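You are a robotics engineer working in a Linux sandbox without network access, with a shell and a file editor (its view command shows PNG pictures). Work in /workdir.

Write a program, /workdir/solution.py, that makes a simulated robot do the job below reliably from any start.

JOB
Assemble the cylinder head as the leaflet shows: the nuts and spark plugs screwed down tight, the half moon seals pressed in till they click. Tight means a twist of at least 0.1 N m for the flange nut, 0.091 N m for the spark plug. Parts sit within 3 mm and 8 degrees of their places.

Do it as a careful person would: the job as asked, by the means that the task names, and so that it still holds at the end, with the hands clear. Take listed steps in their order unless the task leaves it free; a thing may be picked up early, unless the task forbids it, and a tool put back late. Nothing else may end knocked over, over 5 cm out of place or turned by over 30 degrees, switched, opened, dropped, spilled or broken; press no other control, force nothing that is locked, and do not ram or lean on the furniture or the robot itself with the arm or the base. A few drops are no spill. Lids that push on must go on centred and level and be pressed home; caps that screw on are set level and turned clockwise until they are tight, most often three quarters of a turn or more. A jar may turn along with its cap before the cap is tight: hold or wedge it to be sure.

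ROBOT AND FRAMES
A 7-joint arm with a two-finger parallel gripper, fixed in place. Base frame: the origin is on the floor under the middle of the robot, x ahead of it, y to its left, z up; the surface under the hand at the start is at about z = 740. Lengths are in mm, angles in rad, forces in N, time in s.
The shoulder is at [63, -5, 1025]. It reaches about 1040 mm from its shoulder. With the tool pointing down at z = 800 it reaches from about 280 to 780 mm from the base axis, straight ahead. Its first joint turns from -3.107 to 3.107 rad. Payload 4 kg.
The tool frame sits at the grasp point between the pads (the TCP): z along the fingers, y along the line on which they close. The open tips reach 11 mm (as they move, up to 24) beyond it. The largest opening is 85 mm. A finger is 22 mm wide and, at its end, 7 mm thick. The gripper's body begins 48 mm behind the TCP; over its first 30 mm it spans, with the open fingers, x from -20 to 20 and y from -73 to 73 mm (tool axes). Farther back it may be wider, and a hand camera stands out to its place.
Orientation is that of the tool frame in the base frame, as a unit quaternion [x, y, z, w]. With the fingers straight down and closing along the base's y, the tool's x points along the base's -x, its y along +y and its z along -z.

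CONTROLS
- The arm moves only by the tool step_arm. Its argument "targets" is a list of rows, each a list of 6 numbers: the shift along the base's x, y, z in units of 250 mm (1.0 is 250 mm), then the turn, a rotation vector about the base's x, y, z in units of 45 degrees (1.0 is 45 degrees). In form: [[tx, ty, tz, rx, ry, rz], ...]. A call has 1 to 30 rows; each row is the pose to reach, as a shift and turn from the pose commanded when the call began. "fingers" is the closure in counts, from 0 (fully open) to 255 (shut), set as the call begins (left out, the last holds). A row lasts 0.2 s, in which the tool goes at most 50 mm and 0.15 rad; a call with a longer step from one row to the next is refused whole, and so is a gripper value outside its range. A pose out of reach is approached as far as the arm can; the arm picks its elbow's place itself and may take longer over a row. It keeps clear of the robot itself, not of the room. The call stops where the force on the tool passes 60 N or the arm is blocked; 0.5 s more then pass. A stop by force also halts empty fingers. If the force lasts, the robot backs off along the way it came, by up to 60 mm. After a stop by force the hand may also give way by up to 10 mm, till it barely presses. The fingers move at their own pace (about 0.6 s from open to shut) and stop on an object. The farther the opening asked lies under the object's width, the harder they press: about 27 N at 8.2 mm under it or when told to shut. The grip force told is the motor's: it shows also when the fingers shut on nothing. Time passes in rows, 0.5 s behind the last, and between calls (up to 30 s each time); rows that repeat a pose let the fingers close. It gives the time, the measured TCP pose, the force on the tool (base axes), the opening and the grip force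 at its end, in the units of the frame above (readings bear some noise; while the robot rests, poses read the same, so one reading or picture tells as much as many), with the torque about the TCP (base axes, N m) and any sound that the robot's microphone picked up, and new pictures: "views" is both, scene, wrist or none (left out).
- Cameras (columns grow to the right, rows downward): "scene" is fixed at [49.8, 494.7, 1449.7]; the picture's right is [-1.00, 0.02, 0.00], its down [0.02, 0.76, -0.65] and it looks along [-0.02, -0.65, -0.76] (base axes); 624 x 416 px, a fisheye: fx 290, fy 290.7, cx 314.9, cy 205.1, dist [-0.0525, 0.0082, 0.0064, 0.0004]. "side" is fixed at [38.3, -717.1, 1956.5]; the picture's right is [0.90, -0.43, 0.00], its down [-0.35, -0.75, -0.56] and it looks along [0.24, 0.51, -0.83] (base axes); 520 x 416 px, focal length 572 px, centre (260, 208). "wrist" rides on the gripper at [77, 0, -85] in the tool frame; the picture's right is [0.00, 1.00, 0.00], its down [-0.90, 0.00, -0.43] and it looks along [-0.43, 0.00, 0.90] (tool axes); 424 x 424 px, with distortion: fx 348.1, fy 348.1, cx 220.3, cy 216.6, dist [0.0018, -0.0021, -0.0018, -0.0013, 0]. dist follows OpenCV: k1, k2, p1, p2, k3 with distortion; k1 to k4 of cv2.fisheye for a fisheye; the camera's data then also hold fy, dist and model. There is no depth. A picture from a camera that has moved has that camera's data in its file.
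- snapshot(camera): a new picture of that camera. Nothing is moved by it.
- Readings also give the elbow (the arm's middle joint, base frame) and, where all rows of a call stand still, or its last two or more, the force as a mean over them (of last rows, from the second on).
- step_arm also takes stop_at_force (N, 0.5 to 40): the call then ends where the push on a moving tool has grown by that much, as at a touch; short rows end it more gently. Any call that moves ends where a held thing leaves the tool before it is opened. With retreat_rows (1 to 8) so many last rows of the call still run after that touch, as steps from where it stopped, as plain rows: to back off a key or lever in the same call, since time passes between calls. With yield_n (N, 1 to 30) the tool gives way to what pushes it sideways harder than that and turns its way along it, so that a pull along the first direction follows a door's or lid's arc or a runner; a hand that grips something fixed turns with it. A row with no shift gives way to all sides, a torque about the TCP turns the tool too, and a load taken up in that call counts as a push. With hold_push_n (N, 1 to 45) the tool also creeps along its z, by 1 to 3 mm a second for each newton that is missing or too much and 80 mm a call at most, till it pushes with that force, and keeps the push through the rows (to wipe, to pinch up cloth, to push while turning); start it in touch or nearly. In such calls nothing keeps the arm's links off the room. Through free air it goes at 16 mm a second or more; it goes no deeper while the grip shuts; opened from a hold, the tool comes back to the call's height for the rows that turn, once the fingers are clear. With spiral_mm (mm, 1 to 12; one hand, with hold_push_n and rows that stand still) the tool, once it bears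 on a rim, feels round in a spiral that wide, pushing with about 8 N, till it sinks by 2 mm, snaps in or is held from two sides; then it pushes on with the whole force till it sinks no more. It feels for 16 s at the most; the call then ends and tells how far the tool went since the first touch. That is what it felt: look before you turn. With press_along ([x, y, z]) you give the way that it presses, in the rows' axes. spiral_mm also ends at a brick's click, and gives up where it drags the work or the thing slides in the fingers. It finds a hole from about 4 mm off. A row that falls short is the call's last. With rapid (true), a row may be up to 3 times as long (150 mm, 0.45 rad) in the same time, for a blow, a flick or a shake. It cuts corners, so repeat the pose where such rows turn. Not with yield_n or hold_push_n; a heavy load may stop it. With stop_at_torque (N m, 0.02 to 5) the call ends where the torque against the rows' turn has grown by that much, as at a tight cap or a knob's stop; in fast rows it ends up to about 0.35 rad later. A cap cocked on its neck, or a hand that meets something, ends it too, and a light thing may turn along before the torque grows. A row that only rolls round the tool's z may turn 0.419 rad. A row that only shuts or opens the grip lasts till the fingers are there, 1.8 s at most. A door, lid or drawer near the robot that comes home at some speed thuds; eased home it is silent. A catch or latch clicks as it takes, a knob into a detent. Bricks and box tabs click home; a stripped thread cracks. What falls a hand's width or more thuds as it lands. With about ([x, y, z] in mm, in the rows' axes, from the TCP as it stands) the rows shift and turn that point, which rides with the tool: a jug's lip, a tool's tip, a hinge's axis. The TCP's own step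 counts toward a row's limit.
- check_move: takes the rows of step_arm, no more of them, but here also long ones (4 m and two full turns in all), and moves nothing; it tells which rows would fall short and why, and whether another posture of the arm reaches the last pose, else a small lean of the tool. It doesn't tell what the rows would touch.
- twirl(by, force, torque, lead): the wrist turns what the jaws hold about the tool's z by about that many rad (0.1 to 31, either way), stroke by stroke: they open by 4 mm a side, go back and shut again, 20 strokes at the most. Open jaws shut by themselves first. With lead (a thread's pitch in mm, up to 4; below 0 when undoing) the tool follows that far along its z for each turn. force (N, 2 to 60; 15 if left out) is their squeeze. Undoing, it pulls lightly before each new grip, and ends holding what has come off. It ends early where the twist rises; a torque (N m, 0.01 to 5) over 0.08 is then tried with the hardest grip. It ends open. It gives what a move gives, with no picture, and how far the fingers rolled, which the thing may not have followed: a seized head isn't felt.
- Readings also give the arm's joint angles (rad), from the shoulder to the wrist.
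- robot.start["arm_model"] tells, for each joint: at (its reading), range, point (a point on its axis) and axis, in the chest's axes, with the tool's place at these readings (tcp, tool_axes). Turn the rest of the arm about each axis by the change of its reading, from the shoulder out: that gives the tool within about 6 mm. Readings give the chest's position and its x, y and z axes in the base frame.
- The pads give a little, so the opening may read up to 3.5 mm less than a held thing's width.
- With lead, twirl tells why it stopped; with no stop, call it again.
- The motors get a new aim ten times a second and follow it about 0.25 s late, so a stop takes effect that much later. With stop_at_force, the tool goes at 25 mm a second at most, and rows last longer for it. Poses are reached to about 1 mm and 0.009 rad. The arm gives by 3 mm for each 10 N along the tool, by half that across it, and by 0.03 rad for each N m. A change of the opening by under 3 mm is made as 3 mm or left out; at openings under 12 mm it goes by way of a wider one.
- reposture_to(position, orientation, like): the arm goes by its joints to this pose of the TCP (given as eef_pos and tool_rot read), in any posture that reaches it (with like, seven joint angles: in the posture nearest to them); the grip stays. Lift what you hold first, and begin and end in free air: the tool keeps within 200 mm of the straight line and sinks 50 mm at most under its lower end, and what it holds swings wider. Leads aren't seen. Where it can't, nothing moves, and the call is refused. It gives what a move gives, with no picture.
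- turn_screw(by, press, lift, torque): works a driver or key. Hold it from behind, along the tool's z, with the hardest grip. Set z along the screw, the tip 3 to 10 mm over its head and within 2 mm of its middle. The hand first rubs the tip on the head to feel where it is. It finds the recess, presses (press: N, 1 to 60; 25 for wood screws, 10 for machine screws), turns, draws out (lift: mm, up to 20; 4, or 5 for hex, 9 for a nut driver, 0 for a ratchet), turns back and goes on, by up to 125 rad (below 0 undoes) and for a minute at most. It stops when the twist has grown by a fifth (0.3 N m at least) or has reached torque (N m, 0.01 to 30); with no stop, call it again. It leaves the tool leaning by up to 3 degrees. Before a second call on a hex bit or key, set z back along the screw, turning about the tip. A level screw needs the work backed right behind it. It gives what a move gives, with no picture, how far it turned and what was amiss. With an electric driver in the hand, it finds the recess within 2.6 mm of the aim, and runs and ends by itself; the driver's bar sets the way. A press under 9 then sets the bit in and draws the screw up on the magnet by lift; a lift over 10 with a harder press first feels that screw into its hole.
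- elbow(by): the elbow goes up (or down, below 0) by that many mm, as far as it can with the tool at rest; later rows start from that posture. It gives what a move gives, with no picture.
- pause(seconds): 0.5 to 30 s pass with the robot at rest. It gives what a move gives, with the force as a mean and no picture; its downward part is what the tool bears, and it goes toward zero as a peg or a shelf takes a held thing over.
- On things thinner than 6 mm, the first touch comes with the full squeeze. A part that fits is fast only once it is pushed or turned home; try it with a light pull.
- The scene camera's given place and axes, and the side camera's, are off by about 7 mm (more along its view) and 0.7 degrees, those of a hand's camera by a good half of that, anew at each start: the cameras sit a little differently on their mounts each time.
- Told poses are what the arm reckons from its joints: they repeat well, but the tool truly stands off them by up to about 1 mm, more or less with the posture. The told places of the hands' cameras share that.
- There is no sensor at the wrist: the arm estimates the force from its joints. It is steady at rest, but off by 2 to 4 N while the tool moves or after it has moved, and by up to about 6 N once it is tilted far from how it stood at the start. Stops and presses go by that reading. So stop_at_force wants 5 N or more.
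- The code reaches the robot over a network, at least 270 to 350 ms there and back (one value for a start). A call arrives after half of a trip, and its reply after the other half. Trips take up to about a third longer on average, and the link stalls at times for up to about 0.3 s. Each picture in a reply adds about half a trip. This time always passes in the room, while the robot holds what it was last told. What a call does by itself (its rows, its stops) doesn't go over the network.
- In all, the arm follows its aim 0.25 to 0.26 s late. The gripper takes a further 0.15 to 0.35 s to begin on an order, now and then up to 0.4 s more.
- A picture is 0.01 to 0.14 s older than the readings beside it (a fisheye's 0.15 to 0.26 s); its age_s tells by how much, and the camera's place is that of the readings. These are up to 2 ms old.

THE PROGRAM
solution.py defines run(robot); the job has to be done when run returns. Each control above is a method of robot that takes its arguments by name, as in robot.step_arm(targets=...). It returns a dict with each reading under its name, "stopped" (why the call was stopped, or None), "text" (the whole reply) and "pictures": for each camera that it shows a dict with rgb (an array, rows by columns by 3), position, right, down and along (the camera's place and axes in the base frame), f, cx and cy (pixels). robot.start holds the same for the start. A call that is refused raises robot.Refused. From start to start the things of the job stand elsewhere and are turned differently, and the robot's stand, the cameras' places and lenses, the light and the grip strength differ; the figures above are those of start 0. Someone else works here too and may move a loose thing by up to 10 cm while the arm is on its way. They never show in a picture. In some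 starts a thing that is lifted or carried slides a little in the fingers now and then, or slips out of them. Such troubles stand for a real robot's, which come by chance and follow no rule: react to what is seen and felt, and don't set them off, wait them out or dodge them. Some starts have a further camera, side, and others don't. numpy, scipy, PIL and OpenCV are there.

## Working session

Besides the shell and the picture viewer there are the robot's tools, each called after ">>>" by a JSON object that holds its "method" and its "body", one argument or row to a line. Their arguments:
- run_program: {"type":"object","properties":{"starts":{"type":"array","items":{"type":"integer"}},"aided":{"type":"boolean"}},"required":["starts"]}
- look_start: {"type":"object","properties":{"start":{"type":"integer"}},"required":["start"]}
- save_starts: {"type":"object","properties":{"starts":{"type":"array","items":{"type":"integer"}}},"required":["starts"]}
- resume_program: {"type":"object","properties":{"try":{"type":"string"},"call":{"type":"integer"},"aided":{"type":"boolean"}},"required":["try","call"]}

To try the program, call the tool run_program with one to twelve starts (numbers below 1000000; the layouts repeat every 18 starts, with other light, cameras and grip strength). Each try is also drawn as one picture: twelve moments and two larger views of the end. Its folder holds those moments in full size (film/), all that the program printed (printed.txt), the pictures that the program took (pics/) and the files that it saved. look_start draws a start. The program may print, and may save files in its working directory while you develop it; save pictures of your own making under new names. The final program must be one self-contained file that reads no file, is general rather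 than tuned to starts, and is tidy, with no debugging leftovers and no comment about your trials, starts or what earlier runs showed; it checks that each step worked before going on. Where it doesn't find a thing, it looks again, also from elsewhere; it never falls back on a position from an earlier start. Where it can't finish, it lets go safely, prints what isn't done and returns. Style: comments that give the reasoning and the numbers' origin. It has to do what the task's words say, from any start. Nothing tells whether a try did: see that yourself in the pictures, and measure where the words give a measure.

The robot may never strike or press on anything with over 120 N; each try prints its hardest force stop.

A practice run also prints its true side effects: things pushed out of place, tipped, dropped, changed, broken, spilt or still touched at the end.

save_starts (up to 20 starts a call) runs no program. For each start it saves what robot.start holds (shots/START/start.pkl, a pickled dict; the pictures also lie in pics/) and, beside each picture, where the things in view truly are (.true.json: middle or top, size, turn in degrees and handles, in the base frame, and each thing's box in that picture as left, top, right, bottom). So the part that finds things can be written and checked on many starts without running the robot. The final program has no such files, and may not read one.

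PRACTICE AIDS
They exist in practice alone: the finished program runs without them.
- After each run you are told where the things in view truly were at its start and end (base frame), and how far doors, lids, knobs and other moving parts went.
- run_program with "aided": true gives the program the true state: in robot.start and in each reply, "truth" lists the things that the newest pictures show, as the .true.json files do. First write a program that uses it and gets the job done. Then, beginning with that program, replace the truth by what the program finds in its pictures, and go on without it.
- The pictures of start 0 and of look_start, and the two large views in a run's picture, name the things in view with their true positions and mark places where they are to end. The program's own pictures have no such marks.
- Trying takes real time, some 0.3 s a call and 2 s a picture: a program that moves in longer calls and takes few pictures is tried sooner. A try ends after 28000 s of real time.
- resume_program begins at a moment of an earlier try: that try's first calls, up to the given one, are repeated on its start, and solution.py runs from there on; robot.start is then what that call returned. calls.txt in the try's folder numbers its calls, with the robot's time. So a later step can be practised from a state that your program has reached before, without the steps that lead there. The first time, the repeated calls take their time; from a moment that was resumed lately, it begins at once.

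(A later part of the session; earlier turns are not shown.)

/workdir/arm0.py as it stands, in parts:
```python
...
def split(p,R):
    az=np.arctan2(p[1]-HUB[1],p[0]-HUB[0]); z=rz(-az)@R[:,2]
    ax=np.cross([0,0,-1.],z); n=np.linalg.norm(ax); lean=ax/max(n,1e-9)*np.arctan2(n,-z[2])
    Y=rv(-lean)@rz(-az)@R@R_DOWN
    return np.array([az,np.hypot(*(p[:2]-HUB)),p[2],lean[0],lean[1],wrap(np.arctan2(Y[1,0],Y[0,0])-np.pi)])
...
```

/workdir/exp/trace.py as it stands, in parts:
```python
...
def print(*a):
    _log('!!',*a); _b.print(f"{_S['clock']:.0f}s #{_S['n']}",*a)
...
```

>>> {"method": "run_program", "body": {
  "starts": [1014,1015,1016,1017,1018,1019]
}}

```text
start 1014: the program ran to its end; ended at 1960 s after 312 calls; force stops 0; side effects: none; picture: runs/049_start1014/film.png
truly, at the start (base frame, mm): cylinder head middle [486.0, 321.0, 803.0], turned -45.0 degrees; bucket tappet middle [191.0, 537.0, 761.0], turned -45.0 degrees; bucket tappet middle [221.0, 504.0, 761.0], turned -145.0 degrees; bucket tappet middle [237.0, 583.0, 761.0], turned -45.0 degrees; bucket tappet middle [278.0, 548.0, 761.0], turned 56.0 degrees; camshaft middle [626.0, 152.0, 781.0], turned 45.0 degrees; cam bearing cap middle [837.0, 119.0, 754.0], turned -126.0 degrees; cam bearing cap middle [791.0, 160.0, 758.0], turned 137.0 degrees; flange nut middle [629.0, 82.0, 754.0], turned -54.0 degrees; flange nut middle [599.0, -56.0, 745.0], turned -34.0 degrees; flange nut middle [469.0, 55.0, 745.0], turned -19.0 degrees; flange nut middle [752.0, 81.0, 754.0], turned -2.0 degrees; spark plug middle [138.0, 484.0, 782.0], turned -45.0 degrees; spark plug middle [187.0, 435.0, 782.0], turned -45.0 degrees; half moon seal middle [338.0, 717.0,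 749.0], turned 164.0 degrees; half moon seal middle [150.0, 383.0, 749.0], turned 64.0 degrees
truly, at the end (base frame, mm): cylinder head middle [486.0, 321.0, 803.0], turned -45.0 degrees; bucket tappet middle [431.0, 411.0, 813.0], turned -6.0 degrees; bucket tappet middle [537.0, 304.0, 813.0], turned 102.0 degrees; bucket tappet middle [471.0, 371.0, 813.0], turned -169.0 degrees; bucket tappet middle [576.0, 264.0, 813.0], turned -61.0 degrees; camshaft middle [503.0, 338.0, 838.0], turned 135.0 degrees; cam bearing cap middle [450.0, 391.0, 847.0], turned 135.0 degrees; cam bearing cap middle [556.0, 284.0, 847.0], turned 135.0 degrees; flange nut middle [469.0, 408.0, 862.0], turned -34.0 degrees; flange nut middle [538.0, 266.0, 862.0], turned -93.0 degrees; flange nut middle [433.0, 373.0, 862.0], turned 27.0 degrees; flange nut middle [574.0, 301.0, 862.0], turned -34.0 degrees; spark plug middle [400.0, 320.0, 827.0], turned -74.0 degrees; spark plug middle [484.0, 234.0, 827.0], turned -107.0 degrees; half moon seal middle [397.0, 445.0, 830.0], turned 135.0 degrees; half moon seal middle [609.0, 230.0, 830.0], turned -45.0 degrees
Trying again: the camshaft slipped out of the jaws.
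The cylinder head is assembled.

start 1015: the program ran to its end; ended at 1923 s after 302 calls; force stops 0; side effects: none; picture: runs/049_start1015/film.png
truly, at the start (base frame, mm): cylinder head middle [441.0, -119.0, 803.0], turned 97.0 degrees; bucket tappet middle [416.0, 196.0, 761.0], turned -89.0 degrees; bucket tappet middle [402.0, 138.0, 761.0], turned -171.0 degrees; bucket tappet middle [481.0, 196.0, 761.0], turned -89.0 degrees; bucket tappet middle [481.0, 126.0, 761.0], turned -89.0 degrees; camshaft middle [450.0, -385.0, 781.0], turned 0.0 degrees; cam bearing cap middle [588.0, -519.0, 758.0], turned 33.0 degrees; cam bearing cap middle [467.0, -583.0, 749.0], turned 63.0 degrees; flange nut middle [433.0, -456.0, 754.0], turned -77.0 degrees; flange nut middle [390.0, -630.0, 745.0], turned -159.0 degrees; flange nut middle [302.0, -582.0, 745.0], turned -156.0 degrees; flange nut middle [461.0, -497.0, 754.0], turned 140.0 degrees; spark plug middle [341.0, 195.0, 782.0], turned -89.0 degrees; spark plug middle [341.0, 125.0, 782.0], turned -89.0 degrees; half moon seal middle [601.0, 254.0, 749.0], turned -164.0 degrees; half moon seal middle [604.0, 112.0, 749.0], turned 33.0 degrees
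truly, at the end (base frame, mm): cylinder head middle [441.0, -119.0, 803.0], turned 97.0 degrees; bucket tappet middle [411.0, -75.0, 813.0], turned 166.0 degrees; bucket tappet middle [429.0, -224.0, 813.0], turned 89.0 degrees; bucket tappet middle [422.0, -168.0, 813.0], turned 158.0 degrees; bucket tappet middle [405.0, -19.0, 813.0], turned 172.0 degrees; camshaft middle [417.0, -121.0, 838.0], turned 97.0 degrees; cam bearing cap middle [426.0, -196.0, 847.0], turned -83.0 degrees; cam bearing cap middle [408.0, -47.0, 847.0], turned 97.0 degrees; flange nut middle [401.0, -199.0, 862.0], turned -71.0 degrees; flange nut middle [433.0, -44.0, 862.0], turned -131.0 degrees; flange nut middle [383.0, -50.0, 862.0], turned -134.0 degrees; flange nut middle [451.0, -193.0, 862.0], turned 170.0 degrees; spark plug middle [509.0, -171.0, 827.0], turned -143.0 degrees; spark plug middle [495.0, -52.0, 827.0], turned -113.0 degrees; half moon seal middle [435.0, -271.0, 830.0], turned 97.0 degrees; half moon seal middle [399.0, 29.0, 830.0], turned -83.0 degrees
The cylinder head is assembled.

start 1016: the program ran to its end; ended at 1894 s after 293 calls; force stops 0; side effects: none; picture: runs/049_start1016/film.png
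truly, at the start (base frame, mm): cylinder head middle [370.0, 342.0, 803.0], turned -57.0 degrees; bucket tappet middle [146.0, 565.0, 761.0], turned -124.0 degrees; bucket tappet middle [205.0, 523.0, 761.0], turned -45.0 degrees; bucket tappet middle [202.0, 619.0, 761.0], turned -45.0 degrees; bucket tappet middle [231.0, 567.0, 761.0], turned 75.0 degrees; camshaft middle [590.0, 187.0, 781.0], turned 45.0 degrees; cam bearing cap middle [718.0, 87.0, 756.0], turned 18.0 degrees; cam bearing cap middle [683.0, -8.0, 749.0], turned 133.0 degrees; flange nut middle [651.0, 156.0, 754.0], turned -45.0 degrees; flange nut middle [784.0, 187.0, 754.0], turned 47.0 degrees; flange nut middle [463.0, 149.0, 745.0], turned 53.0 degrees; flange nut middle [752.0, 218.0, 754.0], turned -17.0 degrees; spark plug middle [103.0, 520.0, 782.0], turned -45.0 degrees; spark plug middle [152.0, 470.0, 782.0], turned -45.0 degrees; half moon seal middle [474.0, 445.0, 749.0], turned 32.0 degrees; half moon seal middle [27.0, 550.0, 749.0], turned -180.0 degrees
truly, at the end (base frame, mm): cylinder head middle [371.0, 342.0, 803.0], turned -57.0 degrees; bucket tappet middle [416.0, 316.0, 813.0], turned -76.0 degrees; bucket tappet middle [447.0, 269.0, 813.0], turned -2.0 degrees; bucket tappet middle [335.0, 442.0, 813.0], turned 6.0 degrees; bucket tappet middle [365.0, 395.0, 813.0], turned 112.0 degrees; camshaft middle [391.0, 355.0, 838.0], turned 123.0 degrees; cam bearing cap middle [350.0, 418.0, 847.0], turned 123.0 degrees; cam bearing cap middle [431.0, 293.0, 847.0], turned -57.0 degrees; flange nut middle [410.0, 278.0, 862.0], turned -43.0 degrees; flange nut middle [371.0, 432.0, 862.0], turned 75.0 degrees; flange nut middle [452.0, 306.0, 862.0], turned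 134.0 degrees; flange nut middle [329.0, 404.0, 862.0], turned 16.0 degrees; spark plug middle [286.0, 359.0, 827.0], turned -56.0 degrees; spark plug middle [351.0, 258.0, 827.0], turned -80.0 degrees; half moon seal middle [473.0, 228.0, 830.0], turned -57.0 degrees; half moon seal middle [309.0, 482.0, 830.0], turned 123.0 degrees
The cylinder head is assembled.

start 1017: the program ran to its end; ended at 2070 s after 346 calls; force stops 0; side effects: none; picture: runs/049_start1017/film.png
truly, at the start (base frame, mm): cylinder head middle [443.0, 21.0, 803.0], turned -88.0 degrees; bucket tappet middle [407.0, 336.0, 761.0], turned 93.0 degrees; bucket tappet middle [417.0, 293.0, 761.0], turned -91.0 degrees; bucket tappet middle [486.0, 348.0, 761.0], turned -102.0 degrees; bucket tappet middle [482.0, 292.0, 761.0], turned -91.0 degrees; camshaft middle [450.0, -235.0, 781.0], turned 0.0 degrees; cam bearing cap middle [307.0, 45.0, 749.0], turned -53.0 degrees; cam bearing cap middle [570.0, -457.0, 749.0], turned -142.0 degrees; flange nut middle [426.0, -311.0, 754.0], turned 111.0 degrees; flange nut middle [356.0, -176.0, 745.0], turned -174.0 degrees; flange nut middle [502.0, -450.0, 745.0], turned -123.0 degrees; flange nut middle [280.0, -259.0, 745.0], turned -137.0 degrees; spark plug middle [343.0, 364.0, 782.0], turned -91.0 degrees; spark plug middle [342.0, 294.0, 782.0], turned -91.0 degrees; half moon seal middle [561.0, 108.0, 749.0], turned -144.0 degrees; half moon seal middle [376.0, 229.0, 749.0], turned 134.0 degrees
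truly, at the end (base frame, mm): cylinder head middle [443.0, 21.0, 803.0], turned -88.0 degrees; bucket tappet middle [462.0, 125.0, 813.0], turned 118.0 degrees; bucket tappet middle [465.0, 69.0, 813.0], turned -42.0 degrees; bucket tappet middle [472.0, -81.0, 813.0], turned 127.0 degrees; bucket tappet middle [469.0, -25.0, 813.0], turned 149.0 degrees; camshaft middle [467.0, 22.0, 838.0], turned 92.0 degrees; cam bearing cap middle [463.0, 97.0, 847.0], turned 93.0 degrees; cam bearing cap middle [470.0, -53.0, 847.0], turned 93.0 degrees; flange nut middle [489.0, 98.0, 862.0], turned 164.0 degrees; flange nut middle [495.0, -52.0, 862.0], turned -135.0 degrees; flange nut middle [445.0, -54.0, 862.0], turned -135.0 degrees; flange nut middle [439.0, 96.0, 862.0], turned -74.0 degrees; spark plug middle [384.0, -42.0, 827.0], turned -146.0 degrees; spark plug middle [378.0, 78.0, 827.0], turned -146.0 degrees; half moon seal middle [474.0, -129.0, 830.0], turned 92.0 degrees; half moon seal middle [460.0, 173.0, 830.0], turned -87.0 degrees
Trying again: the tappet is no longer where it was.
Trying again: the bearing cap slipped out of the jaws.
The cylinder head is assembled.

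start 1018: the program ran to its end; ended at 1905 s after 297 calls; force stops 0; side effects: none; picture: runs/049_start1018/film.png
truly, at the start (base frame, mm): cylinder head middle [464.0, 230.0, 803.0], turned -49.0 degrees; bucket tappet middle [256.0, 477.0, 761.0], turned -51.0 degrees; bucket tappet middle [300.0, 422.0, 761.0], turned -51.0 degrees; bucket tappet middle [307.0, 518.0, 761.0], turned -51.0 degrees; bucket tappet middle [351.0, 463.0, 761.0], turned -51.0 degrees; camshaft middle [696.0, 81.0, 781.0], turned 45.0 degrees; cam bearing cap middle [544.0, 25.0, 749.0], turned 115.0 degrees; cam bearing cap middle [885.0, 130.0, 749.0], turned 45.0 degrees; flange nut middle [750.0, 6.0, 754.0], turned 104.0 degrees; flange nut middle [680.0, -24.0, 754.0], turned 84.0 degrees; flange nut middle [652.0, -138.0, 745.0], turned -30.0 degrees; flange nut middle [729.0, -149.0, 745.0], turned 23.0 degrees; spark plug middle [198.0, 430.0, 782.0], turned -51.0 degrees; spark plug middle [242.0, 375.0, 782.0], turned -51.0 degrees; half moon seal middle [390.0, 547.0, 758.0], turned -107.0 degrees; half moon seal middle [362.0, 599.0, 758.0], turned -10.0 degrees
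truly, at the end (base frame, mm): cylinder head middle [464.0, 230.0, 803.0], turned -49.0 degrees; bucket tappet middle [514.0, 211.0, 813.0], turned -162.0 degrees; bucket tappet middle [414.0, 323.0, 813.0], turned 24.0 degrees; bucket tappet middle [551.0, 168.0, 813.0], turned -167.0 degrees; bucket tappet middle [452.0, 282.0, 813.0], turned -159.0 degrees; camshaft middle [482.0, 246.0, 838.0], turned 131.0 degrees; cam bearing cap middle [433.0, 302.0, 847.0], turned 131.0 degrees; cam bearing cap middle [532.0, 190.0, 847.0], turned 131.0 degrees; flange nut middle [452.0, 319.0, 862.0], turned 83.0 degrees; flange nut middle [513.0, 173.0, 862.0], turned 84.0 degrees; flange nut middle [414.0, 286.0, 862.0], turned -36.0 degrees; flange nut middle [551.0, 206.0, 862.0], turned 81.0 degrees; spark plug middle [457.0, 144.0, 827.0], turned -109.0 degrees; spark plug middle [378.0, 234.0, 827.0], turned -78.0 degrees; half moon seal middle [582.0, 132.0, 830.0], turned -48.0 degrees; half moon seal middle [383.0, 359.0, 830.0], turned -49.0 degrees
Trying again: the flange nut is no longer where it was.
The cylinder head is assembled.

start 1019: the program ran to its end; ended at 1952 s after 322 calls; force stops 0; side effects: none; picture: runs/049_start1019/film.png
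truly, at the start (base frame, mm): cylinder head middle [403.0, 346.0, 803.0], turned -45.0 degrees; bucket tappet middle [164.0, 567.0, 761.0], turned -55.0 degrees; bucket tappet middle [205.0, 510.0, 761.0], turned -55.0 degrees; bucket tappet middle [217.0, 605.0, 761.0], turned -55.0 degrees; bucket tappet middle [234.0, 547.0, 761.0], turned -31.0 degrees; camshaft middle [590.0, 187.0, 781.0], turned 45.0 degrees; cam bearing cap middle [290.0, 257.0, 749.0], turned -39.0 degrees; cam bearing cap middle [749.0, -2.0, 749.0], turned 53.0 degrees; flange nut middle [659.0, 178.0, 754.0], turned 160.0 degrees; flange nut middle [545.0, -5.0, 745.0], turned 78.0 degrees; flange nut middle [690.0, -38.0, 745.0], turned 102.0 degrees; flange nut middle [567.0, 375.0, 745.0], turned -170.0 degrees; spark plug middle [103.0, 524.0, 782.0], turned -55.0 degrees; spark plug middle [144.0, 467.0, 782.0], turned -55.0 degrees; half moon seal middle [234.0, 460.0, 752.0], turned -143.0 degrees; half moon seal middle [170.0, 343.0, 749.0], turned -131.0 degrees
truly, at the end (base frame, mm): cylinder head middle [403.0, 347.0, 803.0], turned -45.0 degrees; bucket tappet middle [453.0, 331.0, 813.0], turned 174.0 degrees; bucket tappet middle [347.0, 437.0, 813.0], turned 2.0 degrees; bucket tappet middle [387.0, 397.0, 813.0], turned 4.0 degrees; bucket tappet middle [493.0, 291.0, 813.0], turned 124.0 degrees; camshaft middle [420.0, 364.0, 838.0], turned 135.0 degrees; cam bearing cap middle [367.0, 417.0, 847.0], turned -45.0 degrees; cam bearing cap middle [473.0, 311.0, 847.0], turned -45.0 degrees; flange nut middle [349.0, 399.0, 862.0], turned -152.0 degrees; flange nut middle [491.0, 328.0, 862.0], turned 27.0 degrees; flange nut middle [385.0, 434.0, 862.0], turned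 147.0 degrees; flange nut middle [455.0, 293.0, 862.0], turned 149.0 degrees; spark plug middle [317.0, 345.0, 827.0], turned -106.0 degrees; spark plug middle [402.0, 260.0, 827.0], turned -76.0 degrees; half moon seal middle [527.0, 257.0, 830.0], turned 135.0 degrees; half moon seal middle [313.0, 470.0, 830.0], turned 135.0 degrees
Trying again: the tappet slipped out of the jaws.
Trying again: the bearing cap slipped out of the jaws.
The flange nut is not home yet.
The flange nut is not home yet.
The cylinder head is assembled.
```

```bash
cd /workdir && cmp solution.py tmp/solution_1050.py && echo same && ls runs | tail -8 && ls runs/049_start1019 && cat runs/049_start1019/printed.txt
```

```text
same
048_start215
048_start216
049_start1014
049_start1015
049_start1016
049_start1017
049_start1018
049_start1019
calls.txt
film
film.png
pics
printed.txt
solution.py
Trying again: the tappet slipped out of the jaws.
Trying again: the bearing cap slipped out of the jaws.
The flange nut is not home yet.
The flange nut is not home yet.
The cylinder head is assembled.
```

View /workdir/runs/049_start1019/film.png

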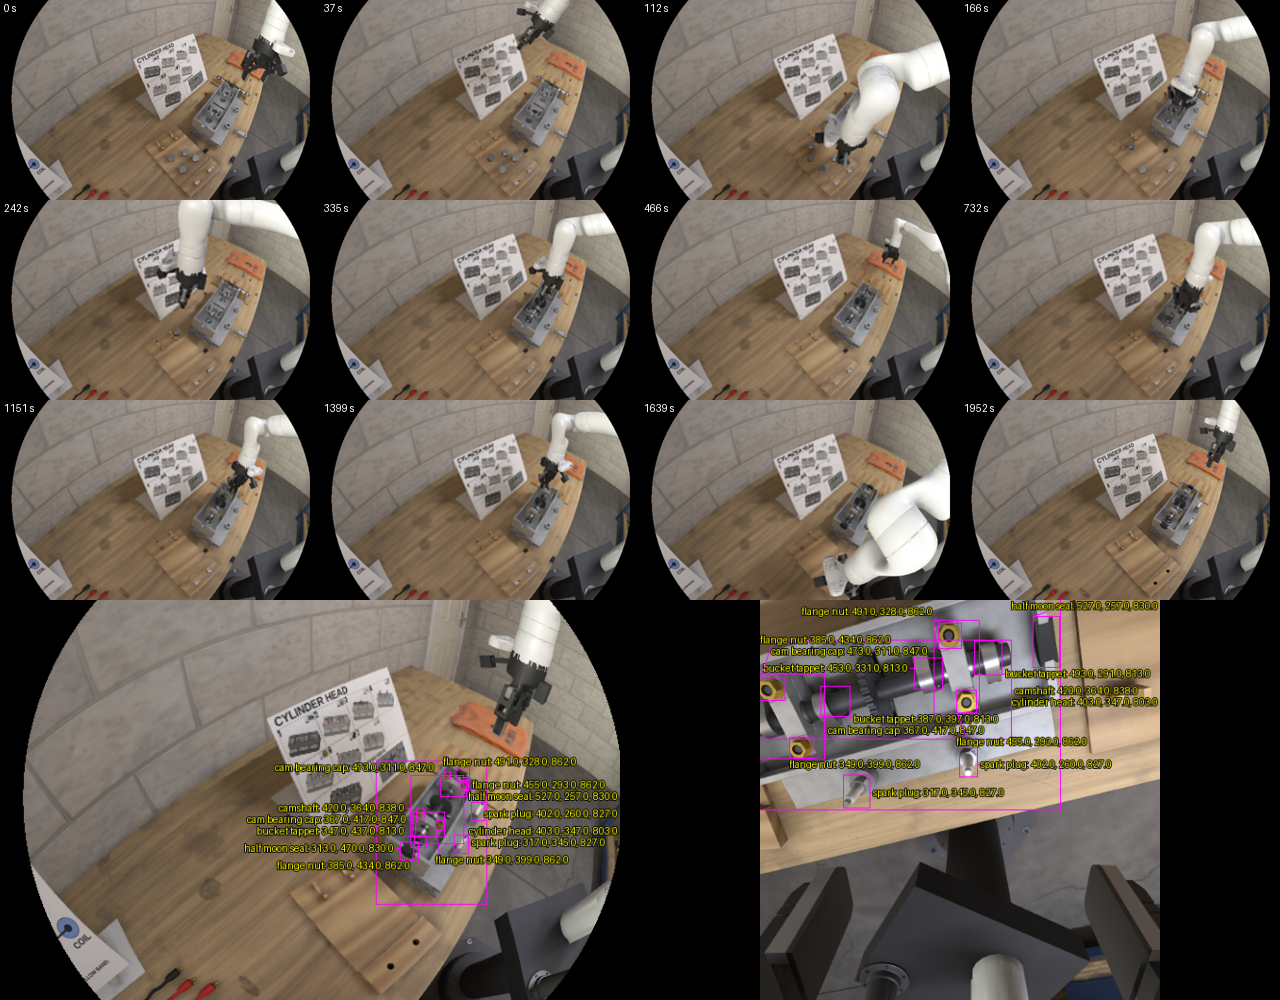

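```bash
cd /workdir && grep -n -i "twirl" runs/049_start1019/calls.txt | cut -c1-260; head -5 runs/049_start1019/calls.txt | cut -c1-250; cat exp/replay.py; ls runs/049_start1019/pics | head
```

```text
165:165 615.9 s twirl
166:166 687.5 s twirl
172:172 731.8 s twirl
173:173 743.8 s twirl
189:189 856.0 s twirl
190:190 926.9 s twirl
191:191 965.7 s twirl
192:192 977.2 s twirl
206:206 1080.2 s twirl
207:207 1151.2 s twirl
214:214 1211.8 s twirl
215:215 1224.0 s twirl
229:229 1328.7 s twirl
230:230 1399.4 s twirl
231:231 1447.4 s twirl
232:232 1458.9 s twirl
300:300 1719.9 s twirl
301:301 1772.1 s twirl
302:302 1779.0 s twirl
315:315 1878.7 s twirl
316:316 1930.3 s twirl
317:317 1936.7 s twirl
1 1.1 s step_arm
2 8.6 s reposture_to
3 11.2 s step_arm
4 13.9 s step_arm
5 16.7 s step_arm
# views from the saved pictures of an unaided run
import sys,json,glob; sys.path.insert(0,'exp')
from dev import *
from PIL import Image
def pic(run,n):
    d=json.load(open(f'runs/{run}/pics/{n:03d}_wrist.json')); d['rgb']=np.array(Image.open(f'runs/{run}/pics/{n:03d}_wrist.png').convert('RGB')); return d
def nums(run): return [int(f.split('/')[-1][:3]) for f in sorted(glob.glob(f'runs/{run}/pics/*_wrist.png'))]
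def mountof(run):
    p=pic(run,0); m=Mount(np.eye(4),p)
    m.told=m.T=pose([77,0,-85],np.array([[0,1,0],unit([-0.9025,0,-0.4307]),unit([-0.4307,0,0.9025])]).T); return m
def view(run,n,m,w=85):
    p=pic(run,n); return View(p,told_pose(p)@inv(m.told),w,m)
000_scene.json
000_scene.png
000_side.json
000_side.png
000_wrist.json
000_wrist.png
004_wrist.json
004_wrist.png
005_wrist.json
005_wrist.png
```

```bash
cd /workdir && for s in 1014 1015 1016 1017 1018; do echo == $s; grep -i "twirl" runs/049_start$s/calls.txt | cut -c1-200; done
```

```text
== 1014
165 620.1 s twirl
166 691.2 s twirl
167 729.4 s twirl
168 741.3 s twirl
182 848.1 s twirl
183 918.8 s twirl
184 957.5 s twirl
185 969.1 s twirl
200 1082.9 s twirl
201 1153.5 s twirl
202 1201.8 s twirl
203 1213.4 s twirl
217 1318.2 s twirl
218 1389.1 s twirl
219 1437.3 s twirl
220 1449.2 s twirl
290 1719.8 s twirl
291 1772.1 s twirl
292 1779.0 s twirl
306 1889.0 s twirl
307 1941.4 s twirl
308 1948.5 s twirl
== 1015
144 558.8 s twirl
145 629.9 s twirl
146 668.2 s twirl
147 679.8 s twirl
161 785.3 s twirl
162 855.6 s twirl
163 893.8 s twirl
164 905.4 s twirl
179 1014.7 s twirl
180 1085.6 s twirl
181 1124.7 s twirl
182 1136.2 s twirl
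197 1249.6 s twirl
198 1320.4 s twirl
199 1358.8 s twirl
200 1370.3 s twirl
280 1679.5 s twirl
281 1731.6 s twirl
282 1738.6 s twirl
296 1846.6 s twirl
297 1898.3 s twirl
298 1912.3 s twirl
== 1016
143 544.6 s twirl
144 615.6 s twirl
145 654.3 s twirl
146 665.9 s twirl
175 825.6 s twirl
176 896.1 s twirl
177 934.8 s twirl
178 946.3 s twirl
192 1052.4 s twirl
193 1123.9 s twirl
194 1162.2 s twirl
195 1173.8 s twirl
209 1284.9 s twirl
210 1355.6 s twirl
211 1394.4 s twirl
212 1406.0 s twirl
271 1642.5 s twirl
272 1694.8 s twirl
273 1708.5 s twirl
286 1811.7 s twirl
287 1863.2 s twirl
288 1876.2 s twirl
== 1017
192 711.5 s twirl
193 782.7 s twirl
194 820.9 s twirl
195 833.2 s twirl
210 946.9 s twirl
211 1017.6 s twirl
212 1056.0 s twirl
213 1068.3 s twirl
227 1177.3 s twirl
228 1247.9 s twirl
229 1286.7 s twirl
230 1298.6 s twirl
244 1404.2 s twirl
245 1475.2 s twirl
246 1515.0 s twirl
247 1526.6 s twirl
324 1822.1 s twirl
325 1873.7 s twirl
326 1886.8 s twirl
340 1994.5 s twirl
341 2045.3 s twirl
342 2058.4 s twirl
== 1018
155 573.1 s twirl
156 643.7 s twirl
157 691.3 s twirl
158 702.8 s twirl
172 817.5 s twirl
173 888.7 s twirl
174 937.5 s twirl
175 949.0 s twirl
190 1054.4 s twirl
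191 1124.8 s twirl
192 1163.3 s twirl
193 1174.8 s twirl
213 1300.3 s twirl
214 1371.0 s twirl
215 1410.4 s twirl
216 1421.9 s twirl
276 1663.4 s twirl
277 1715.3 s twirl
278 1727.0 s twirl
291 1831.5 s twirl
292 1883.0 s twirl
293 1894.8 s twirl
```

```bash
cd /workdir && sed -n 160,176p runs/049_start1019/calls.txt && cat > solution.py <<'EOF'
def run(robot):
    print(robot.start["text"])
    print("stopped:", robot.start.get("stopped"))
EOF
```

```text
160 535.1 s step_arm
161 541.4 s step_arm
162 543.3 s step_arm
163 545.1 s step_arm
164 552.3 s step_arm
165 615.9 s twirl
166 687.5 s twirl
167 688.9 s step_arm
168 693.4 s step_arm
169 696.9 s step_arm
170 699.9 s step_arm
171 702.7 s step_arm
172 731.8 s twirl
173 743.8 s twirl
174 745.1 s step_arm
175 749.0 s step_arm
176 753.4 s step_arm
```

>>> {"method": "resume_program", "body": {
  "try": "049_start1019",
  "call": 166
}}

```text
start 1019: the program ran to its end; ended at 688 s after 0 calls; force stops 0; side effects: none; picture: runs/050_start1019/film.png
truly, at the start (base frame, mm): cylinder head middle [403.0, 346.0, 803.0], turned -45.0 degrees; bucket tappet middle [164.0, 567.0, 761.0], turned -55.0 degrees; bucket tappet middle [205.0, 510.0, 761.0], turned -55.0 degrees; bucket tappet middle [217.0, 605.0, 761.0], turned -55.0 degrees; bucket tappet middle [234.0, 547.0, 761.0], turned -31.0 degrees; camshaft middle [590.0, 187.0, 781.0], turned 45.0 degrees; cam bearing cap middle [290.0, 257.0, 749.0], turned -39.0 degrees; cam bearing cap middle [749.0, -2.0, 749.0], turned 53.0 degrees; flange nut middle [659.0, 178.0, 754.0], turned 160.0 degrees; flange nut middle [545.0, -5.0, 745.0], turned 78.0 degrees; flange nut middle [690.0, -38.0, 745.0], turned 102.0 degrees; flange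 nut middle [567.0, 375.0, 745.0], turned -170.0 degrees; spark plug middle [103.0, 524.0, 782.0], turned -55.0 degrees; spark plug middle [144.0, 467.0, 782.0], turned -55.0 degrees; half moon seal middle [234.0, 460.0, 752.0], turned -143.0 degrees; half moon seal middle [170.0, 343.0, 749.0], turned -131.0 degrees
truly, at the end (base frame, mm): cylinder head middle [403.0, 346.0, 803.0], turned -45.0 degrees; bucket tappet middle [453.0, 331.0, 813.0], turned 174.0 degrees; bucket tappet middle [347.0, 437.0, 813.0], turned 2.0 degrees; bucket tappet middle [387.0, 397.0, 813.0], turned 4.0 degrees; bucket tappet middle [493.0, 291.0, 813.0], turned 124.0 degrees; camshaft middle [420.0, 364.0, 838.0], turned 135.0 degrees; cam bearing cap middle [367.0, 417.0, 848.0], turned -45.0 degrees; cam bearing cap middle [473.0, 311.0, 847.0], turned -45.0 degrees; flange nut middle [349.0, 399.0, 863.0], turned 174.0 degrees; flange nut middle [545.0, -5.0, 745.0], turned 78.0 degrees; flange nut middle [690.0, -38.0, 745.0], turned 102.0 degrees; flange nut middle [567.0, 375.0, 745.0], turned -170.0 degrees; spark plug middle [103.0, 524.0, 782.0], turned -55.0 degrees; spark plug middle [144.0, 467.0, 782.0], turned -55.0 degrees; half moon seal middle [234.0, 460.0, 752.0], turned -143.0 degrees; half moon seal middle [170.0, 343.0, 749.0], turned -131.0 degrees
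clock: 687.5
eef_pos: [348.2, 397.7, 890.8]
tool_rot: [-0.208, 0.978, 0.002, 0.002]
ft_force: [0.8, -0.9, -1.8]
mean force: [0.84, -0.89, -1.8]
ft_torque: [0.2, 0.21, 0.07]
grip_width: 20.8
gripper_force: 0.0
joint angles: [1.541, 0.763, 1.037, 1.618, -0.705, 1.171, -3.063]
elbow: [77.0, 294.1, 1325.0]
chest position: [0.0, -0.2, 1024.6]
chest axes: [[1.0, 0.0, 0.0], [0.0, 1.0, 0.0], [0.0, 0.0, 1.0]]
fingers rolled: 15.708
strokes: 6
stopped: None
```

```bash
cd /workdir && cat > solution.py <<'EOF'
def show(r):
    print(r["clock"], r["eef_pos"], r["tool_rot"], r["ft_force"], r["grip_width"], r["joint angles"], r.get("stopped"))
    print("   ", r["text"].split("chest axes")[1].split("\n", 1)[-1].replace("\n", " | "))
def run(robot):
    show(robot.start)
    for k in range(3):
        show(robot.twirl(by=31, lead=1.25, torque=0.15))
EOF
```

```text
(no output)
```

>>> {"method": "resume_program", "body": {
  "try": "049_start1019",
  "call": 164
}}

```text
start 1019: the program ran to its end; ended at 748 s after 3 calls; force stops 0; side effects: none; picture: runs/051_start1019/film.png
truly, at the start (base frame, mm): cylinder head middle [403.0, 346.0, 803.0], turned -45.0 degrees; bucket tappet middle [164.0, 567.0, 761.0], turned -55.0 degrees; bucket tappet middle [205.0, 510.0, 761.0], turned -55.0 degrees; bucket tappet middle [217.0, 605.0, 761.0], turned -55.0 degrees; bucket tappet middle [234.0, 547.0, 761.0], turned -31.0 degrees; camshaft middle [590.0, 187.0, 781.0], turned 45.0 degrees; cam bearing cap middle [290.0, 257.0, 749.0], turned -39.0 degrees; cam bearing cap middle [749.0, -2.0, 749.0], turned 53.0 degrees; flange nut middle [659.0, 178.0, 754.0], turned 160.0 degrees; flange nut middle [545.0, -5.0, 745.0], turned 78.0 degrees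; flange nut middle [690.0, -38.0, 745.0], turned 102.0 degrees; flange nut middle [567.0, 375.0, 745.0], turned -170.0 degrees; spark plug middle [103.0, 524.0, 782.0], turned -55.0 degrees; spark plug middle [144.0, 467.0, 782.0], turned -55.0 degrees; half moon seal middle [234.0, 460.0, 752.0], turned -143.0 degrees; half moon seal middle [170.0, 343.0, 749.0], turned -131.0 degrees
truly, at the end (base frame, mm): cylinder head middle [403.0, 346.0, 803.0], turned -45.0 degrees; bucket tappet middle [453.0, 331.0, 813.0], turned 174.0 degrees; bucket tappet middle [347.0, 437.0, 813.0], turned 2.0 degrees; bucket tappet middle [493.0, 291.0, 813.0], turned 124.0 degrees; camshaft middle [420.0, 364.0, 838.0], turned 135.0 degrees; cam bearing cap middle [367.0, 417.0, 847.0], turned -45.0 degrees; cam bearing cap middle [473.0, 311.0, 847.0], turned -45.0 degrees; flange nut middle [349.0, 399.0, 862.0], turned -148.0 degrees; flange nut middle [545.0, -5.0, 745.0], turned 78.0 degrees; flange nut middle [690.0, -38.0, 745.0], turned 102.0 degrees; flange nut middle [567.0, 375.0, 745.0], turned -170.0 degrees; spark plug middle [103.0, 524.0, 782.0], turned -55.0 degrees; spark plug middle [144.0, 467.0, 782.0], turned -55.0 degrees; half moon seal middle [234.0, 460.0, 752.0], turned -143.0 degrees; half moon seal middle [170.0, 343.0, 749.0], turned -131.0 degrees; tappet board middle [213.0, 559.0, 755.0], turned -55.0 degrees
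552.3 [348.9, 397.7, 891.8] [0.795, 0.607, 0.01, -0.004] [-0.2, -0.4, 0.7] 12.7 [0.714, 0.6, -0.353, 1.595, 0.237, 0.967, 0.162] stopped in row 3: it sank and bears again, or is held from two sides; the commanded pose is now the measured one
    stopped in row 3: it sank and bears again, or is held from two sides; the commanded pose is now the measured one
615.9 [348.9, 398.0, 891.2] [-0.21, 0.978, 0.006, 0.006] [1.2, 0.0, -0.9] 21.3 [1.539, 0.756, 1.031, 1.627, -0.705, 1.155, -3.058] None
    fingers rolled: 16.581 | strokes: 6
687.5 [348.1, 397.9, 890.9] [-0.208, 0.978, 0.002, 0.002] [0.8, -0.9, -1.8] 20.8 [1.541, 0.763, 1.037, 1.618, -0.705, 1.171, -3.063] None
    fingers rolled: 15.708 | strokes: 6
747.9 [348.8, 397.8, 888.2] [0.484, 0.875, 0.01, 0.0] [0.1, 1.5, -0.8] 20.3 [0.918, 0.574, -0.033, 1.609, 0.021, 0.937, 1.173] the twist at the wrist rose to the torque asked for
    fingers rolled: 5.288 | strokes: 5 | stopped: the twist at the wrist rose to the torque asked for
```

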